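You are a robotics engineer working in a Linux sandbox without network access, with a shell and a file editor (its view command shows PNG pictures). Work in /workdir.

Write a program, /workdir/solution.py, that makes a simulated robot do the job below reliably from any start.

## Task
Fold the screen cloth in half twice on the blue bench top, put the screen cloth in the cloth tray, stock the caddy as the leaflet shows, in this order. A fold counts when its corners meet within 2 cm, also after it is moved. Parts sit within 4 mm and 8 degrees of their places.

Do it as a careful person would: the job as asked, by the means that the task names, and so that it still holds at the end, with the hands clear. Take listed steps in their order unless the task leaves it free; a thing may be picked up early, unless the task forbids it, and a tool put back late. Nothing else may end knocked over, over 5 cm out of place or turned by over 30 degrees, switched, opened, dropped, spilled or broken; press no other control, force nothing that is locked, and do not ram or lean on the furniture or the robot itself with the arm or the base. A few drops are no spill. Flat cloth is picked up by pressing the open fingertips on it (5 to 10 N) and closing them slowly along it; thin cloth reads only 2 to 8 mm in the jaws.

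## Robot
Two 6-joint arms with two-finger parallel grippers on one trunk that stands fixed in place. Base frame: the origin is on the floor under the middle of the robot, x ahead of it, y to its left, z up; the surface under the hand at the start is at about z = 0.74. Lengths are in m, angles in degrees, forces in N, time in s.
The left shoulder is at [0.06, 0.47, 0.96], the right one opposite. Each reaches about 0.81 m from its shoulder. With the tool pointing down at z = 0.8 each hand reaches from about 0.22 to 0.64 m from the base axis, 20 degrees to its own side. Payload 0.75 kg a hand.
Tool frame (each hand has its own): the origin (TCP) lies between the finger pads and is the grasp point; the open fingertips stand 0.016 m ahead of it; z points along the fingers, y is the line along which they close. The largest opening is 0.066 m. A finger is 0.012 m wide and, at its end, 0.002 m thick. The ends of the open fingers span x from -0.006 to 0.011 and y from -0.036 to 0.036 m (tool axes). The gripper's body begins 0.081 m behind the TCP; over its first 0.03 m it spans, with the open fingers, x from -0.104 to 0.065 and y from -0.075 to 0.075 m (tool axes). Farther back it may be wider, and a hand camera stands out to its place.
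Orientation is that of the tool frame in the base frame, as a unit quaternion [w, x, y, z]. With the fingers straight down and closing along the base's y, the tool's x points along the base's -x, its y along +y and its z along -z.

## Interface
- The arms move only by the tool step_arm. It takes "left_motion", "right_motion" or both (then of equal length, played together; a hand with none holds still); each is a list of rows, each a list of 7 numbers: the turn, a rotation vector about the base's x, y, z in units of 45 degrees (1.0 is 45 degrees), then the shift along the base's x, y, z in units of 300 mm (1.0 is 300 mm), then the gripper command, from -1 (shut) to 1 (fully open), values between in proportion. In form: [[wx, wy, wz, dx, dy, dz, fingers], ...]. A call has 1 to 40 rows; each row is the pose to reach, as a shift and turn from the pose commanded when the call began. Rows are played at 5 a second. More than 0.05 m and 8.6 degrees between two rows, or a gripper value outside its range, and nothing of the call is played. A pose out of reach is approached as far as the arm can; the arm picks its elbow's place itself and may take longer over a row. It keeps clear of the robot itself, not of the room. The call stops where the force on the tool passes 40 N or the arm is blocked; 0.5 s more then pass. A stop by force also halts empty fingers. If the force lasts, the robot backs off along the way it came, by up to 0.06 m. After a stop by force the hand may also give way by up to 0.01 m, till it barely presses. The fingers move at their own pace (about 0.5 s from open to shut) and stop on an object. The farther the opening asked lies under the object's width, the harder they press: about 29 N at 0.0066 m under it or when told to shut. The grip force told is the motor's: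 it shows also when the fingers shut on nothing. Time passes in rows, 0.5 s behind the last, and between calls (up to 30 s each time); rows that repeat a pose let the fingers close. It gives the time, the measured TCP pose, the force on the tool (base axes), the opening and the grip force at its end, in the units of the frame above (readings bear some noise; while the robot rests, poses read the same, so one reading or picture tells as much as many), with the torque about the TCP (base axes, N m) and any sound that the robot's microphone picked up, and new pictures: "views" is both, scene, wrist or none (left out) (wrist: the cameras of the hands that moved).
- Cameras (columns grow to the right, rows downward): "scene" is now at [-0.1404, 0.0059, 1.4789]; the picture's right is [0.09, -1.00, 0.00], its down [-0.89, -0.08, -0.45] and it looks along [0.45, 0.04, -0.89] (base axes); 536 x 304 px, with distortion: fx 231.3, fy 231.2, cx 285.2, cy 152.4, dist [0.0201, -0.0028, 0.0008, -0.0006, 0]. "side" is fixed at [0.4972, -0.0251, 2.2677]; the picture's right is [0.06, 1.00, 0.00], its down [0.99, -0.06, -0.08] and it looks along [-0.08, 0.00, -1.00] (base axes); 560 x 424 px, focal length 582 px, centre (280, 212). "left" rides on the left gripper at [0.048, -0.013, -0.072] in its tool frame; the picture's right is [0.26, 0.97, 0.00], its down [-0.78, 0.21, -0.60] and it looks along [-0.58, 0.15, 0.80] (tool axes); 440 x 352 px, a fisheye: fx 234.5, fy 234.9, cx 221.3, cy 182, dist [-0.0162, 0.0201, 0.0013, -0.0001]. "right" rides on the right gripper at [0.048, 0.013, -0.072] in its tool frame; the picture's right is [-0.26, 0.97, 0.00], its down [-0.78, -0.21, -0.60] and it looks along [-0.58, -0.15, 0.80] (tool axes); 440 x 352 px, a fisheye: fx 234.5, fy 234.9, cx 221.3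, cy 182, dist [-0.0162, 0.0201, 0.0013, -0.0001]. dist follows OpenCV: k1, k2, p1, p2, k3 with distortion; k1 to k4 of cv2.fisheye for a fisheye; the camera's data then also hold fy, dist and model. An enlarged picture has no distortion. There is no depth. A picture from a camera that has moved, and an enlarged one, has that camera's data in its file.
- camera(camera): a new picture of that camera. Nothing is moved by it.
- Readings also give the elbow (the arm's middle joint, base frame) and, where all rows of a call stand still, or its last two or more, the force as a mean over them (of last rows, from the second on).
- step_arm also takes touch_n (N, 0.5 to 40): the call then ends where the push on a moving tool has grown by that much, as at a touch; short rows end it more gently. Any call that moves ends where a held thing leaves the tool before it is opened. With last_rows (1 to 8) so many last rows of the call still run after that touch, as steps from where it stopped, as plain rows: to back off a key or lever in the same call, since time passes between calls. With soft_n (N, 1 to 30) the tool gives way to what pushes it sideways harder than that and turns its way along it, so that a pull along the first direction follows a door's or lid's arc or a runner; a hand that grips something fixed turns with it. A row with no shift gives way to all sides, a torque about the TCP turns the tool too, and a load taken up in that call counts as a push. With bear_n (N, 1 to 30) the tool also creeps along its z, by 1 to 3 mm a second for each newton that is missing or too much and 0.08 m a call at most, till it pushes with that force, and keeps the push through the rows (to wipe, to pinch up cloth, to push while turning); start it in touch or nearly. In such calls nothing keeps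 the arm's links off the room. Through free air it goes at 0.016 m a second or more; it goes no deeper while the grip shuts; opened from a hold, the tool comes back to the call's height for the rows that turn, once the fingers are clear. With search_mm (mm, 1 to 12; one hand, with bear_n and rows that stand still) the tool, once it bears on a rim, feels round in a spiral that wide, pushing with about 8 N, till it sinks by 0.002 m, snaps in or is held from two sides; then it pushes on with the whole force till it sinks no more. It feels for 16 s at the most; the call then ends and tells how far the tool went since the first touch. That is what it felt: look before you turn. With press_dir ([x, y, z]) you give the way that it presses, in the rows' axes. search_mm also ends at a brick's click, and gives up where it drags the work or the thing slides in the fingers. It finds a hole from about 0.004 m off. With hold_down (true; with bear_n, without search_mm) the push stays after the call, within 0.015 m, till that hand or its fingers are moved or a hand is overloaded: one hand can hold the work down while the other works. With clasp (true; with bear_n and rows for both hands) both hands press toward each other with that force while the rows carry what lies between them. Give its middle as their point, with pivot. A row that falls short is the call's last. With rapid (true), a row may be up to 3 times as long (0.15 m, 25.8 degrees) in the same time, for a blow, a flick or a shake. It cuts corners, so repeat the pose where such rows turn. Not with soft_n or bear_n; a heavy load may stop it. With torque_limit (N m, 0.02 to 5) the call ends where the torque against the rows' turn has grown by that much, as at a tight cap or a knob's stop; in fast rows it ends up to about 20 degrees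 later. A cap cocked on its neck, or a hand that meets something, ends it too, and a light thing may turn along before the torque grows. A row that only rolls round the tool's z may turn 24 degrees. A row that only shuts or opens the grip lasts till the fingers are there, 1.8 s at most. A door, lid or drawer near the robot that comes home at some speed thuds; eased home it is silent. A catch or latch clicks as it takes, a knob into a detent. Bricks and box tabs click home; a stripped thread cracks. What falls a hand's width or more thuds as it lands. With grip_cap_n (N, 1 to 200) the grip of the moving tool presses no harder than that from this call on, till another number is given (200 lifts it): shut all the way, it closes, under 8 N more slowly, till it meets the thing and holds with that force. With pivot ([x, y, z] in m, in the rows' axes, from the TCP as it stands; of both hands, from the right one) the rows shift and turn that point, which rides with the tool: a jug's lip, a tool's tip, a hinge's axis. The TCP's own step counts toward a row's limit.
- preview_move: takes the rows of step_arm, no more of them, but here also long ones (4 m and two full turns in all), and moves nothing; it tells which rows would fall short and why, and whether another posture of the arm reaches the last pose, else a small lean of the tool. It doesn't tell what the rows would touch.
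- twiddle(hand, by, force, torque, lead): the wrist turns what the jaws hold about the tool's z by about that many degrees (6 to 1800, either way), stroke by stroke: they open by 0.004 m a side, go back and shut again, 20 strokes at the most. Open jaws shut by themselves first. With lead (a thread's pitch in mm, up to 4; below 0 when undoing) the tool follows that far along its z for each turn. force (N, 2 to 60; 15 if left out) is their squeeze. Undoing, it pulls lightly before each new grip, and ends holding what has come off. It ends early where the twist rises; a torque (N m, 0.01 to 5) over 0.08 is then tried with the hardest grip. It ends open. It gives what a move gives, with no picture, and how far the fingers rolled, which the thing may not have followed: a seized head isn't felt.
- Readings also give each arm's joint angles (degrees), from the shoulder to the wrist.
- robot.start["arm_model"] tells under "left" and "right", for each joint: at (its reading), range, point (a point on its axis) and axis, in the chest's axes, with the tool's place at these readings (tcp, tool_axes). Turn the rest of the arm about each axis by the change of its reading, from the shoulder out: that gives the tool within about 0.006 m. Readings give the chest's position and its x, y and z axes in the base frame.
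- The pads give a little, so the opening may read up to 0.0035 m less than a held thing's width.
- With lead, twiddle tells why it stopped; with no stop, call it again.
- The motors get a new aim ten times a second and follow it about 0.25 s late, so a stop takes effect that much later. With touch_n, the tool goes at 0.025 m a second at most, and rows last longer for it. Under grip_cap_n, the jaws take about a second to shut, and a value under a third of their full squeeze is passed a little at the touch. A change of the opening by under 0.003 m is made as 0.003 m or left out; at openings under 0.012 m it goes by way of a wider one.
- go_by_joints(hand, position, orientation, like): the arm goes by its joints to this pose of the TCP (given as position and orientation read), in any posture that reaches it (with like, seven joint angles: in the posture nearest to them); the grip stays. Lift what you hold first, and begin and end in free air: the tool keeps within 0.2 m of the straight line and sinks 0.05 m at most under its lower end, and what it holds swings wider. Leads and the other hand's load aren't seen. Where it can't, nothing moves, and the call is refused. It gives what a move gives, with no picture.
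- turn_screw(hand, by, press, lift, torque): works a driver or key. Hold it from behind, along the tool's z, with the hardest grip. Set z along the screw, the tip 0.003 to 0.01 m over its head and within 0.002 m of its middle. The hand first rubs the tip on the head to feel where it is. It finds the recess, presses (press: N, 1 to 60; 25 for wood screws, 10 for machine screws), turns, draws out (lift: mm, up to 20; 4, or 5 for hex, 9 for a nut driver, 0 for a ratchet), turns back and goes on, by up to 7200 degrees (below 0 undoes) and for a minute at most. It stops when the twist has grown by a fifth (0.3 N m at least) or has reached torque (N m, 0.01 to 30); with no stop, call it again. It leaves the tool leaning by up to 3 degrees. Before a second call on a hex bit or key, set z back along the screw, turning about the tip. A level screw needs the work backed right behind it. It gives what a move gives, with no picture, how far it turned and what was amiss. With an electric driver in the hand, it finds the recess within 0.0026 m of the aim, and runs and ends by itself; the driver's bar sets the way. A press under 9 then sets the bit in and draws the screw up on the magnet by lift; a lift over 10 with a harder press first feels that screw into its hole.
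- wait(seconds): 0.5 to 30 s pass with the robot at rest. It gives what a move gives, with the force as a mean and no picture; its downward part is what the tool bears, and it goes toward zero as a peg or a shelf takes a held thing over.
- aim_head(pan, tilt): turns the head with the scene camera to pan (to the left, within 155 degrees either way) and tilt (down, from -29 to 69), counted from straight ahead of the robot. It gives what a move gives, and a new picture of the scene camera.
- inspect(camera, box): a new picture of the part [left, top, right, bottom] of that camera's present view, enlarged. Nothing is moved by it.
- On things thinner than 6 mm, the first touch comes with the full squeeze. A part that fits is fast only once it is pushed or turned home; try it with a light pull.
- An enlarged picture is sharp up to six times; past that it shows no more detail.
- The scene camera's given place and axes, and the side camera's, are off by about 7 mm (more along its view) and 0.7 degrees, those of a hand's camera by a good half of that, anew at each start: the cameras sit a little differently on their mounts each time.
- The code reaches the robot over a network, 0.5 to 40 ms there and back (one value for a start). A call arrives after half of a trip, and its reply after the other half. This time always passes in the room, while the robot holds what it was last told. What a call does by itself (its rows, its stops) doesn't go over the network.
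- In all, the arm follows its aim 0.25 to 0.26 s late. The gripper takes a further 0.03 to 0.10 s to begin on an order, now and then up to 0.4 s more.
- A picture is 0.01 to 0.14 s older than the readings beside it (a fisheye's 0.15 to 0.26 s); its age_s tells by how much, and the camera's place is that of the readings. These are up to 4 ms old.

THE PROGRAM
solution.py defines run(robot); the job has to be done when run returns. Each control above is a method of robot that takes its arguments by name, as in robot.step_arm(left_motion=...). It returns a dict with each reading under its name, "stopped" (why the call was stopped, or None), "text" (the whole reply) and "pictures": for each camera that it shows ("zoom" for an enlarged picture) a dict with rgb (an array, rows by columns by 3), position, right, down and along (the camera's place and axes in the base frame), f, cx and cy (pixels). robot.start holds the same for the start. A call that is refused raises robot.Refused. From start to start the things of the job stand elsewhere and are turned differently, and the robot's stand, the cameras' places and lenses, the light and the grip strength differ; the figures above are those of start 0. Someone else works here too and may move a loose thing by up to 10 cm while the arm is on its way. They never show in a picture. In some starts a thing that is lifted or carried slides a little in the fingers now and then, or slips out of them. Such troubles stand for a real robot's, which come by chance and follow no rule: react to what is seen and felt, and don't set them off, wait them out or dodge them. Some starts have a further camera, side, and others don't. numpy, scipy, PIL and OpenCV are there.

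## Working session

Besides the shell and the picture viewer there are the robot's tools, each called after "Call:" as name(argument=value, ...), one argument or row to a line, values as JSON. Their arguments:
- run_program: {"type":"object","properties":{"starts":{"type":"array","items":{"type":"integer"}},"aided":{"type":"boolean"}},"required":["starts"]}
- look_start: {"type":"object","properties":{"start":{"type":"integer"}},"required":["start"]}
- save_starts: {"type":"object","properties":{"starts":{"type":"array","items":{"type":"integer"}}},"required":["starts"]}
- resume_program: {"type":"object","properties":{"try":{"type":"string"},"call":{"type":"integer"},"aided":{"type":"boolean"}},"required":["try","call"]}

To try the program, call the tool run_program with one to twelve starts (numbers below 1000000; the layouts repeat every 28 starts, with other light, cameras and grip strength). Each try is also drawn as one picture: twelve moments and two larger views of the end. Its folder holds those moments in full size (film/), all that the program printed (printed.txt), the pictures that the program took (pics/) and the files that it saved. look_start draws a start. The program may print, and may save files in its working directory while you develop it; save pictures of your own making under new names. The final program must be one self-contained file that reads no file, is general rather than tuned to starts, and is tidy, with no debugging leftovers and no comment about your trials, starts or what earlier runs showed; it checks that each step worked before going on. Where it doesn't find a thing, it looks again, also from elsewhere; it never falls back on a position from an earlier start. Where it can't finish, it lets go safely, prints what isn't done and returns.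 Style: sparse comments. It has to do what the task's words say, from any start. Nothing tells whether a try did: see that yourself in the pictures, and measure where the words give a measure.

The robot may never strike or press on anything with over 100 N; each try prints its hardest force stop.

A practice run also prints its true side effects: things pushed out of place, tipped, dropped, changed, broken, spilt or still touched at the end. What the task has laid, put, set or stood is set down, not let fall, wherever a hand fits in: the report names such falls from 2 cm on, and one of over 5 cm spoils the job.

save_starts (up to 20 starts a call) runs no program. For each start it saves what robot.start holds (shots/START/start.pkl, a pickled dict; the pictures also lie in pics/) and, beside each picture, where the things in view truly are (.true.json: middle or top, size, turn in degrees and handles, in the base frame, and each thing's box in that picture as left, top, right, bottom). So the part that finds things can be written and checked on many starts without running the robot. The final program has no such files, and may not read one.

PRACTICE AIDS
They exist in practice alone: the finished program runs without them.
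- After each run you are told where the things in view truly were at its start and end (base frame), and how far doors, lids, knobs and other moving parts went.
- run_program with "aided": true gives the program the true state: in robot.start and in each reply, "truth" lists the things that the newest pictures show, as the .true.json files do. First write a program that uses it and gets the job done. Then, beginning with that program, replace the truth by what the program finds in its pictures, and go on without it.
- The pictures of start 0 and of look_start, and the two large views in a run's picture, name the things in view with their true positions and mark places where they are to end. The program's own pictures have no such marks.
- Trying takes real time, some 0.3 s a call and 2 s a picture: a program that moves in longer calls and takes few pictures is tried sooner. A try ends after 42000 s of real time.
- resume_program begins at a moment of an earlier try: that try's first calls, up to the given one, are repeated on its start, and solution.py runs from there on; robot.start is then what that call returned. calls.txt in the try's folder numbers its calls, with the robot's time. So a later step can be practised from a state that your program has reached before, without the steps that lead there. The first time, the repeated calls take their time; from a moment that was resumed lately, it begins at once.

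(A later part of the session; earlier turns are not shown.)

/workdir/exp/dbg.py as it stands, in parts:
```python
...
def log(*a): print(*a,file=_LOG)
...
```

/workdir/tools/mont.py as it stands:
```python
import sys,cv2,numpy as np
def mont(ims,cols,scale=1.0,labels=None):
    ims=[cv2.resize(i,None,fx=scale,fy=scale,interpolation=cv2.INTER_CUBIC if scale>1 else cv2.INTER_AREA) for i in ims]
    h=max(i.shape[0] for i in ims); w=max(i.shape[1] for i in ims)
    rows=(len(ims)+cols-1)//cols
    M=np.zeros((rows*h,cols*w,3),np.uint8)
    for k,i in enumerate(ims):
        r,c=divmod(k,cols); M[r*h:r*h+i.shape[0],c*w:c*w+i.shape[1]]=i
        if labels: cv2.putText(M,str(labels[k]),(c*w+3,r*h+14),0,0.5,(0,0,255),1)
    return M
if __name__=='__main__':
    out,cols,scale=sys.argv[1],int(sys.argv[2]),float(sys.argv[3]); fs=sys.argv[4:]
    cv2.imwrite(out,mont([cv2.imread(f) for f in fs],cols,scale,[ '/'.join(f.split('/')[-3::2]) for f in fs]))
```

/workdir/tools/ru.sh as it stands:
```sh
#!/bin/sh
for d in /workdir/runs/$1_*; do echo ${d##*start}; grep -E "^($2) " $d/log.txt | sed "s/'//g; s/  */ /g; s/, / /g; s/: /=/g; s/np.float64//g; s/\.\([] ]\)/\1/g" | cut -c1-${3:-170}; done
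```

```bash
cd /workdir && tools/ru.sh 050 'R|C|N (plan|land|hold|pressed|sweep)|P trouble|FAILED|STOP|SHORT' 130
```

```text
70
N plan #34 [426 113.5] 9.2 19.4 [air blower]
N plan #53 [426 113.5] 9.2 19.4 []
C f1 #75 (6 6 2) (6 5 2) c3,c2 (148 59) (-151 62) [-149.6 68.3] [155.1 66 ] [nan 6.1]
N land #83 [-5 4.8] -4.7 3.6 2.9
C take #86 (-2 9 0) (-3 1 7) c3,c2 (95 69) (-160 61) 4.8 60.3
C far #89 (-2 11 0) (-2 1 6) c3,c2 (95 69) (-1 62) [106.9 66 ] [98.3 76.3]
C f2 #96 (-3 10 1) (-0 11 14) (-9 7 20) max 23 top 21 c3 (94 73 0) 
N sweep #99 [0.1 0.6 0.4]
N pressed #104 3.9
C tap #105 (-2 11 1) (3 13 9) (-3 11 15) max 19 top 21 c3 (94 72 0) 
N land #113 [1.9 5.9] -3.5 2.1 -4.0
N hold #115 [18.1 48 ] 6.6
C lift #117 (-9 15 20) (-1 17 31) (-8 14 40) max 43 top 73 c3 (60 67 32) 6.6 [77.3 69 ]
C down #119 (-4 14 21) (-1 18 31) (-7 16 41) max 45 top 54 c3 (32 58 12) 6.2
C tray #123 (-0 14 1) (4 19 2) (2 20 11) max 23 top 37 c3 (62 56 4) [68.7 74 ]
N sweep #126 [-1.1 -1.6 -0.2]
N pressed #128 3.1
C tap #129 (-0 16 0) (5 21 0) (3 20 6) max 22 top 36 c3 (64 56 4) 
P trouble #191 the solvent bottle does not go into its hole true [-295.3 -171.7] z173 t20
P trouble #241 the solvent bottle does not go into its hole true [-297.3 -172.7] z168 t19
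P trouble #292 the solvent bottle does not go into its hole true [-296.3 -173.7] z163 t18
P trouble #342 the solvent bottle does not go into its hole true [-298.3 -171.7] z151 t15
FAILED #352 the solvent bottle does not go into its hole
R cloth max 22 xy 22 off (-5 -2 9) | parts ok true [-254.3 -315.7] z-29 t0 true [-252.9 -54 ] z-29 t0 true [-192.6 56.8] z-29 t0 t
71
N plan #34 [422 110.3] 5.8 19.3 []
C f1 #57 (3 5 2) (4 6 2) c3,c2 (146 61) (-152 62) [-151.5 67.4] [150.5 65.4] [nan 8]
N land #65 [-4.2 3.6] None 2.5 2.9
C take #68 (1 5 2) (-7 -0 8) c3,c2 (101 64) (-153 63) 4.8 51.7
C far #71 (1 6 2) (-8 1 8) c3,c2 (101 64) (0 64) [110.8 65.4] [104.3 68 ]
C f2 #78 (1 6 2) (6 9 13) (-2 4 19) max 20 top 20 c3 (101 64 0) 
N sweep #81 [-0.4 1.5 0.2]
N pressed #83 4.6
C tap #84 (1 6 2) (8 9 10) (3 5 15) max 16 top 20 c3 (101 64 0) 
N land #92 [3.5 7 ] -4.2 2.4 -5.2
N hold #94 [50.7 49.8] 2.9
C lift #96 (-7 -2 38) (-13 7 65) (-30 3 58) max 67 top 79 c3 (103 72 1) 2.9 [107.9 70.5]
C down #98 (166 137 20) (161 144 48) (144 140 39) max 221 top 59 c3 (-108 -63 0) 2.9
C tray #102 (179 134 4) (192 143 9) (185 142 19) max 240 top 58 c3 (-108 -63 0) [87.5 79 ]
N sweep #105 [ 1.3 0.1 -0.4]
N pressed #108 2.8
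C tap #109 (179 135 4) (192 144 8) (189 144 12) max 240 top 58 c3 (-108 -63 0) 
R cloth max 240 xy 240 off (-3 -15 12) | parts ok ok ok ok ok ok ok ok
72
N plan #34 [411 91.4] -1.6 19.0 []
C f1 #57 (3 5 2) (3 5 2) c3,c2 (148 64) (-150 62) [-149.2 69.2] [153.9 70.1] [nan 3.5]
N land #65 [-4.3 3.1] None 5.3 3.2
C take #68 (2 5 1) (-7 -0 8) c3,c2 (126 62) (-129 64) 4.6 32.4
C far #71 (2 5 1) (-7 -0 8) c3,c2 (126 62) (31 66) [133.5 70.1] [131.4 66.8]
C f2 #78 (2 5 1) (4 5 14) (-5 2 19) max 20 top 20 c3 (126 63 0) 
N sweep #81 [ 0.4 0.6 -0.5]
N pressed #83 5.6
C tap #84 (2 5 1) (7 5 10) (2 3 14) max 14 top 20 c3 (126 63 0) 
N land #91 [0.2 5.9] 2.2 3.7 -3.9
N land #97 [9 4.7] -7.7 3.4 -3.4
N hold #99 [22.4 49.2] 4.2
C lift #101 (6 5 7) (-6 -2 47) (-12 10 48) max 50 top 84 c3 (93 68 35) 3.8 [106.8 74.8]
C down #103 (8 3 10) (-5 -7 48) (-10 4 49) max 50 top 64 c3 (26 68 14) 3.8
C tray #107 (10 -4 0) (19 -3 12) (16 1 16) max 23 top 29 c3 (45 76 4) [68.2 78.6]
N sweep #110 [ 0.6 -0.4 0.1]
N pressed #112 5.4
C tap #113 (10 -6 0) (19 -5 6) (17 0 8) max 21 top 26 c3 (46 78 4) 
R cloth max 21 xy 20 off (-12 -14 7) | parts ok ok ok ok ok ok ok ok
73
N plan #34 [418 105.7] 4.2 19.3 []
STOP call 44 stopped in row 4 (left hand)=the held thing left the tool; the commanded pose is now the measured one
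C f1 #59 (5 7 1) (4 8 2) c3,c2 (148 60) (-150 63) [-148.4 71.5] [154 68.7] [nan 4.7]
N land #67 [-3.9 3.3] -4.4 4.6 3.2
C take #70 (1 7 1) (-8 2 6) c3,c2 (103 76) (-141 64) 4.1 45.7
C far #73 (1 7 1) (-8 2 6) c3,c2 (102 76) (18 65) [120.3 68.7] [106.5 80.5]
C f2 #80 (1 7 2) (2 10 15) (-8 4 18) max 20 top 20 c3 (102 76 0) 
N sweep #83 [0.4 0.4 0.5]
N pressed #84 6.1
C tap #85 (1 7 2) (6 11 10) (-2 5 13) max 16 top 17 c3 (102 76 0) 
N land #93 [4.7 6.1] -5.9 2.5 -4.7
N hold #95 [48.6 51.9] 3.4
C lift #97 (-5 -2 40) (-17 2 64) (-23 3 62) max 66 top 70 c3 (106 86 1) 3.1 [107.2 86.4]
C down #99 (166 158 19) (163 157 44) (153 158 45) max 231 top 55 c3 (-112 -81 0) 3.1
C tray #103 (176 153 4) (191 158 12) (185 161 18) max 248 top 53 c3 (-112 -79 0) [85.1 76.6]
N sweep #106 [ 1 -0.9 0.6]
N pressed #108 3.1
C tap #109 (176 153 4) (193 157 10) (188 161 14) max 249 top 53 c3 (-112 -79 0) 
R cloth max 249 xy 249 off (2 -12 12) | parts ok ok ok ok ok ok ok ok
```

```bash
cd /workdir && grep -n -i "variant\|fold edge\|K%" exp/e14.py | head; sed 's/  */ /g' runs/050_start70/log.txt | awk '/N parts #13/{f=1} f' | head -44 | cut -c1-170; grep -h "N others" runs/050_start7[123]/log.txt | cut -c1-120 | head -30
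```

```text
2:    rig=Rig(Spy(robot)); t0=time.time(); h='left'; V=K%6
N parts #135 caddy 0.13 [-0. 1.] 0.76/1 0.69/1 0.71/2 0.74/1 0.82/0 0.73/1 0.73/3 0.59/0
N --- #135 screen spray [52.8 5. ] 11.9 11.9
P stand #137 [-0.6 1. 0. ] 0.72 
N others #137 0.72/1 0.72/1 0.35/128 0.72/2 0.62/4 0.80/5 0.72/2 0.36/92
P down #139 [-0.2 1.4 -1.7] 0.74 
N gap #141 29.9 17.0
P held #143 [ 2.1 -0.6 -0. ] [0.2 1.2] 57 57 54 51 39 52 38 33 43 true [-0.9 -1.5] z95 t1
N rings #143 [ 70.8 95.8 60.4 50. 0. 0. 60.4 100. ]
N rings #145 [41.7 37.5 68.8 70.8 0. 0. 56.2 85.4]
P slid #145 [ 0.6 -0.1 0.5] 0.46 true [-2.9 2.5] z6 t1
P over #145 [-2.7 1.3 7.9] true [-2.9 2.5] z6 t1
N rings #147 [50. 39.6 56.2 70.8 0. 0. 50. 85.4]
P slid #147 [0.6 0.1 0.5] 0.51 true [ 0.1 -0.5] z6 t1
P over #147 [ 0.8 -2. 7.3] true [ 0.1 -0.5] z6 t1
N rings #149 [47.9 37.5 66.7 70.8 0. 0. 50. 85.4]
P slid #149 [0.9 0.1 0.3] 0.51 true [-1.9 1.5] z1 t1
P over #149 [-0.4 0.2 4. ] true [-1.9 1.5] z1 t1
P in #150 [ 0.4 -0.4 -0.6] [2.8, 2.0, 4.1] 
P slid #151 [ 0.6 -0.1 0.3] 0.52 true [-0.9 0.5] z-9 t1
P seat #152 [0.9 0.6 0.5] [6.8, 3.8, 9.4] 
N rings #155 [ 33.3 89.6 66.7 64.6 0. 0. 50. 100. ]
P left #155 [-0.8 -0.8 -0.5] 0.64 0.53 true [-0.9 0.5] z-24 t0
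N --- #155 solvent bottle [34.5 15. ] 11.3 11.2
P stand #157 [-0.1 1.3 0. ] 0.64 
N others #157 0.64/2 0.42/99 0.70/2 0.67/1 0.41/19 0.39/140 0.34/144
P down #159 [ 2.3 -0.2 -1.8] 0.76 
N gap #161 36.1 18.4
P held #163 [-0.1 0.1 0. ] [1.3 0. ] 55 54 53 54 32 48 24 25 12 true [0.7 0.3] z96 t1
N rings #163 [ 6.2 87.5 0. 0. 0. 0. 0. 58.3]
N parts #167 caddy 0.12 [0. 1.] 0.60/2 0.78/1 0.72/2 0.58/1 0.73/3 0.59/0
P held #169 [-0.3 0.2 0.3] [ 1.7 -0.2] 57 51 54 54 29 52 26 23 11 true [-1.3 0.3] z96 t1
N rings #169 [ 6.2 83.3 0. 0. 0. 0. 0. 62.5]
N parts #173 caddy 0.12 [0. 1.] 0.60/2 0.77/1 0.72/1 0.59/2 0.73/3 0.59/1
P held #175 [ 0.3 -0.1 0.2] [1.7 0.1] 58 55 56 56 53 50 21 26 12 true [ 0.7 -0.7] z96 t1
N rings #175 [ 6.2 83.3 0. 0. 0. 0. 0. 64.6]
N parts #179 caddy 0.12 [0. 1.] 0.58/3 0.77/1 0.71/2 0.58/1 0.74/3 0.59/1
P held #181 [ 0.1 -0.1 -0.2] [ 1.5 -0.2] 58 52 56 52 31 52 26 28 11 true [-1.3 0.3] z96 t1
N rings #181 [ 6.2 83.3 0. 0. 0. 0. 0. 64.6]
N parts #185 caddy 0.12 [0. 1.] 0.60/3 0.78/1 0.71/2 0.59/1 0.73/2 0.58/0
P held #187 [-0.1 0.1 -0. ] [1.4 0.2] 58 54 55 52 32 51 21 25 11 true [-1.3 -0.7] z95 t1
N rings #187 [ 6.2 81.2 0. 0. 0. 0. 0. 64.6]
N parts #191 caddy 0.12 [-0. 1.] 0.61/1 0.78/1 0.72/2 0.57/2 0.74/2 0.60/1
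P trouble #191 the solvent bottle does not go into its hole true [-295.3 -171.7] z173 t20
P held #193 [ 1.1 1.8 -0.3] [-0. -1.5] 66 65 63 67 69 58 27 25 19 true [-256.3 -314.7] z96 t1
N others #117 0.82/1 0.32/162 0.33/126 0.79/1 0.42/89 0.35/118 0.43/101 0.46/3
N others #137 0.76/8 0.34/110 0.29/129 0.30/170 0.30/155 0.31/170 0.33/137
N others #155 0.77/1 0.39/106 0.38/12 0.75/3 0.51/8 0.47/6
N others #173 0.76/1 0.36/89 0.39/114 0.43/110 0.35/92
N others #191 0.73/1 0.71/1 0.78/0 0.77/1
N others #220 0.54/3 0.78/3 0.65/1
N others #238 0.83/3 0.45/2
N others #256 0.63/2
N others #121 0.67/1 0.80/1 0.80/2 0.62/2 0.89/0 0.76/3 0.59/3 0.57/2
N others #136 0.64/2 0.34/119 0.50/1 0.88/1 0.34/108 0.78/2 0.77/1
N others #151 0.78/3 0.33/84 0.78/3 0.77/1 0.35/110 0.31/96
N others #166 0.82/0 0.91/1 0.70/4 0.44/23 0.42/20
N others #190 0.74/2 0.37/62 0.75/3 0.79/1
N others #205 0.65/3 0.33/125 0.31/79
N others #222 0.85/4 0.68/2
N others #240 0.60/1
N others #117 0.69/1 0.59/5 0.73/4 0.78/2 0.54/2 0.73/3 0.75/2 0.85/3
N others #132 0.64/3 0.34/157 0.74/3 0.35/107 0.34/102 0.44/94 0.31/107
N others #149 0.71/3 0.36/127 0.70/1 0.75/4 0.65/3 0.85/2
N others #165 0.75/4 0.35/78 0.70/4 0.50/93 0.42/10
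N others #182 0.53/1 0.38/93 0.59/3 0.32/135
N others #197 0.71/3 0.40/115 0.88/1
N others #212 0.82/4 0.32/119
N others #227 0.61/0
```

```bash
cd /workdir && python - <<'E'
import re,glob,numpy as np
for f in sorted(glob.glob('runs/050_start7[123]/log.txt')):
    L=open(f).read().split('\n')
    r=[np.sort([float(x) for x in re.findall(r'[\d.]+',l.split('[')[1])]) for l in L if l.startswith('N rings')]
    print(f,'2nd min',sorted(round(x[-2]) for x in r)[:6],'1st',sorted(round(x[-1]) for x in r)[:4])
    print(' left',[re.sub(r'\s+',' ',l.split(' ',3)[3].split('true')[0]) for l in L if l.startswith('P left')])
    print(' held',[re.sub(r'\s+',' ',l.split(' ',3)[3].split('true')[0]) for l in L if l.startswith('P held')])
E
sed 's/  */ /g' runs/050_start71/log.txt | grep -A22 -- "--- #189" | grep -v rings| cut -c1-150; sed -n 1,30p exp/e14.py | cut -c1-220
```

```text
runs/050_start71/log.txt 2nd min [33, 38, 40, 44, 44, 46] 1st [42, 46, 50, 50]
 left ['[-0.1 -0.4 1.5] 0.54 0.48 ', '[-0.9 -0.6 1.1] 0.46 0.40 ', '[-0.7 0.1 -2. ] 0.29 0.52 ', '[-0.4 -1. -0.8] 0.47 0.49 ', '[-0.6 -0.4 0.7] 0.74 0.45 ', '[0.1 1.1 0.9] 0.42 0.38 ', '[ 0.8 -0. 1. ] 0.29 0.42 ', '[0.1 0.6 1.7] 0.67 0.39 ']
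 held ['[ 0.7 -2.4 -0.2] [-0. 2.5] 50 52 50 50 45 48 30 32 11 ', '[ 0.8 -1.6 0.6] [ 0.3 -0.1] 54 52 55 55 27 54 17 20 11 ', '[0.6 1.1 3.1] [ 2.1 -1.4] 39 28 34 39 19 43 29 31 34 ', '[-0.9 1.8 -0.5] [ 0.5 -0.7] 55 57 28 38 36 19 23 28 15 ', '[ 0.4 -0.8 -1. ] [-0.4 0.9] 63 69 61 49 36 34 35 39 28 ', '[-0.7 -0. 0.4] [-1. 0.7] 59 69 62 52 71 31 39 42 28 ', '[-1. 1.2 -1.8] [-0.2 -0.7] 53 52 22 40 46 19 37 41 14 ', '[ 1.2 0.8 -1.3] [-0.6 0.1] 51 51 50 38 34 20 28 30 19 ', '[-0.6 0.8 -0.1] [-0.6 -0.8] 41 46 38 45 46 45 43 43 6 ', '[ 0.2 -0.2 0.2] [-0.9 -0.9] 40 40 39 40 40 42 44 45 9 ']
runs/050_start72/log.txt 2nd min [33, 38, 44, 50, 54, 56] 1st [50, 52, 56, 58]
 left ['[0.8 0.5 0.9] 0.54 0.45 ', '[1.2 0.4 0.6] 0.32 0.55 ', '[ 0. -0.9 -1. ] 0.22 0.45 ', '[-0.2 0.3 1.4] 0.37 0.46 ', '[-0.3 -0.4 1.4] 0.71 0.51 ', '[ 0.1 -0.2 -1.1] 0.45 0.49 ', '[0.4 0. 0.6] 0.29 0.43 ', '[-1.8 0.9 1.5] 0.56 0.38 ']
 held ['[-1.1 -0.7 -0.2] [0.8 0.4] 63 59 63 39 42 54 41 36 13 ', '[-1.7 0.3 3.2] [ 0.5 -0.4] 47 54 48 57 59 57 48 37 20 ', '[-1. 0.5 1. ] [2.5 0.2] 36 22 36 35 24 38 32 27 11 ', '[ 1. -0.4 -0.8] [-0.3 1. ] 40 23 37 31 15 20 31 28 10 ', '[ 0.1 0.1 -0.2] [-1.1 0.1] 43 41 38 41 30 21 29 27 16 ', '[-0.5 -0.1 -0.7] [ 0.1 -0.2] 65 66 66 48 40 27 31 33 18 ', '[-3.1 0.5 -3. ] [-0.4 -0.5] 50 46 14 33 36 10 31 31 9 ', '[-1.2 -0.1 -1.3] [1.1 1. ] 55 53 31 35 32 18 18 31 18 ', '[-1.9 -1.1 -0.7] [-0.7 1. ] 45 49 39 41 40 19 36 35 8 ']
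runs/050_start73/log.txt 2nd min [44, 48, 50, 52, 52, 52] 1st [56, 56, 56, 58]
 left ['[-1.3 -0.5 0.2] 0.53 0.52 ', '[ 0.1 -0.3 -0.1] 0.32 0.62 ', '[ 0.8 0.7 -0.9] 0.22 0.54 ', '[-0.3 -0.2 -0.7] 0.62 0.54 ', '[-0.3 0. 2.1] 0.74 0.46 ', '[ 0.3 -0.5 0.7] 0.40 0.43 ', '[0.8 0.3 1.6] 0.31 0.43 ', '[-1.3 0.5 2.3] 0.62 0.38 ']
 held ['[-0.2 -0.3 -0.3] [0.3 0.1] 53 56 50 46 39 48 38 39 20 ', '[-0.6 -1.4 2.3] [-0.3 -0.2] 49 56 48 50 56 51 44 37 42 ', '[ 2.3 -2.7 -0. ] [0.8 1.5] 38 24 30 32 28 35 30 27 28 ', '[ 0.9 -1.5 -1.4] [ 0.1 -0.3] 43 44 44 34 34 36 21 19 19 ', '[ 0.8 1.3 -1.3] [-0.5 -1.1] 69 70 62 49 48 44 44 33 13 ', '[ 0. 0.3 -1.5] [ 0.1 -0.3] 52 58 52 36 40 24 30 36 12 ', '[ 0.6 -1.4 -1.2] [ 0.4 -0.4] 53 49 50 36 34 16 20 28 14 ', '[ 0.1 -0.1 -0.9] [-0.6 -0.3] 47 53 49 47 46 42 40 34 11 ']
N --- #189 sticker tub [49.7 0. ] 12.0 10.2
P stand #191 [-1. 1. 0.] 0.73 
N others #191 0.73/1 0.71/1 0.78/0 0.77/1
P down #193 [ 0.7 -0.1 -1.9] 0.66 
N gap #195 33.6 18.1
P held #197 [ 0.4 -0.8 -1. ] [-0.4 0.9] 63 69 61 49 36 34 35 39 28 true [-1. -0.8] z98 t1
P slid #199 [ 0.4 -0.1 -0.1] 0.47 true [-1. 1.2] z7 t2
P over #199 [-1.5 -0.3 10.3] true [-1. 1.2] z7 t2
P slid #201 [ 0.4 -0.2 -0.3] 0.47 true [3. 1.2] z5 t1
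P over #201 [ 1.2 -0.1 7.4] true [3. 1.2] z5 t1
P slid #203 [ 0.5 -0.3 -0. ] 0.47 true [3. 0.2] z5 t1
P over #203 [ 2.3 -0.3 7.6] true [3. 0.2] z5 t1
P in #204 [1.4 0.5 6.7] [2.2, -0.2, 14.6] 
P held #206 [-0.7 -0. 0.4] [-1. 0.7] 59 69 62 52 71 31 39 42 28 true [-1. 1.2] z97 t1
P slid #208 [ 0.3 -0.2 -0.9] 0.42 true [-3. 2.2] z5 t1
P over #208 [-2.9 1.5 6.4] true [-3. 2.2] z5 t1
def run(robot):
    rig=Rig(Spy(robot)); t0=time.time(); h='left'; V=K%6
    scene,C=prepare(rig); D=(C-tc(rig)[:,:2]).mean(0); c=np.array([0.385,0.02])
    d=fold1r(rig,C,c,-35,-1)
    u,v=fold2(rig,D,d,pre=[0.010,0.016][V%2])
    Q=tc(rig)[:,:2]+D; O=Q.mean(0); tray=np.array(rig.robot.T['cloth tray inside']['top'][:2])+D; FL=0.746
    Cc=O-u*0.143+v*0.143; g=unit(Cc-O)
    if V in(0,1,5):
        g2=unit(np.array([-1.,1])); a0,a1=bearing(g),bearing(g2); a0=a1+wrap(a0-a1)
        if V==5:
            gap=0.055; ins=gap-0.012; off=90; edge_pinch(rig,h,tip_pose(Cc+g*(0.012-gap/2),CLOTH_Z,a0+off,0,lean_to(g,4)),g,gap)
        else:
            ins=0.036; off=180; pinch(rig,{h:tip_pose(Cc-g*ins,CLOTH_Z+0.006,a0+off)},0.042,0.003,6)
        start=Cc-g*ins; L=0.208-ins; goal=tray+g2*(0.104-ins); top=L+0.04 if V!=1 else 0.11
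    else:
        g2=np.array([0,1.]); gap=0.064; ins=0.058
        if V==4: g=-u; E=O-u*0.143+v*0.075; g2=np.array([-1.,0]); off=90
        else: g=u; E=O+v*0.07+u*max((Q-O)@u); off=-90
        a0,a1=bearing(g),bearing(g2); a0=a1+wrap(a0-a1)
        edge_pinch(rig,h,tip_pose(E+g*(0.006-gap/2),CLOTH_Z+0.002,a0+off,0,lean_to(g,4)),g,gap,4)
        start=E-g*ins; L=0.148-ins; goal=tray+g2*(0.074-ins); top=L+0.06 if V!=3 else 0.075
    wshot(rig,'h',h); P=lambda xy,z,a:tip_pose(xy,z,a+off)
    if V in(1,3):
        rig.move({h:[P(start,BENCH+0.04,a0),P(start+(goal-start)*0.15,BENCH+top,a0+(a1-a0)*0.3),P(goal-g2*0.1,BENCH+top,a1)]},pace=0.012); gp=rig.gap(h); shot(rig,'i',goal-g2*0.12,0.13,0.78)
        rig.move({h:[P(goal-g2*0.03,FL+0.04,a1),P(goal,FL+0.016,a1)]},pace=0.012)
    else:
        s=goal-g2*L
        rig.move({h:[P(start,BENCH+0.04,a0),P(start-g*L*0.6,BENCH+top,a0)]},pace=0.015); rig.move({h:[P(s,BENCH+top,a1)]},pace=0.015,rest=5); gp=rig.gap(h); shot(rig,'i',s,0.13,0.8)
        rig.move({h:[P(s,FL+L+0.005,a1),P(s+g2*0.03,FL+L-0.022,a1),P(s+g2*L*0.55,FL+L*0.52,a1),P(goal-g2*0.02,FL+0.03,a1),P(goal,FL+0.016,a1)]},pace=0.012)
    rig.grip({h:0.03},rows=4,rest=2,grip_cap_n=200); rig.move({h:[raised(rig.pose(h),0.1),PARK[h]+[0,0.1,0,0,0,0]]})
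```

```bash
cd /workdir && for d in runs/019_*; do s=${d##*start}; if [ $(( s/28%6 )) = 4 ]; then echo $d; tail -4 $d/log.txt 2>/dev/null | cut -c1-250; tail -3 $d/printed.txt | cut -c1-250; ls $d/*.png | tr '\n' ' '; fi; done
```

```text
runs/019_start134
bear # 49 left [  0.382   0.075   0.76  -33.623  -0.193   3.95 ] gap 0.0641 F [-6.8, 9.5, 9.9] 0.7
err [ 0.0005 -0.0002  0.0015  0.308  -0.1934 -0.0499]
shut # 50 left [  0.398   0.099   0.759 -35.349  -0.068   7.848] gap 0.0097 F [7.2, -17.6, 11.0] 11.4
shift 28.8
fold1 03:[-1.  7. -1.] 12:[-4.  3. -3.] 01
fold2 0.0088 (-4 -5 1) (8 6 0) (-9 11 6) max 19
tray 0.0043 (63 -30 4) (62 -32 5) (50 -23 22) max 70 223
runs/019_start134/film.png runs/019_start134/s_b.png runs/019_start134/s_c.png runs/019_start134/s_d.png runs/019_start134/s_e.png runs/019_start134/s_g.png runs/019_start134/s_h.png runs/019_start134/s_i.png runs/019_start134/s_j.png 
```

```bash
cd /workdir && d=runs/019_start134; python tools/mont.py /tmp/m.png 4 0.9 $d/s_g.png $d/s_h.png $d/s_i.png $d/s_j.png $(ls runs/050_start70/s_12*[lz].png | head -4)
```

```text
(no output)
```

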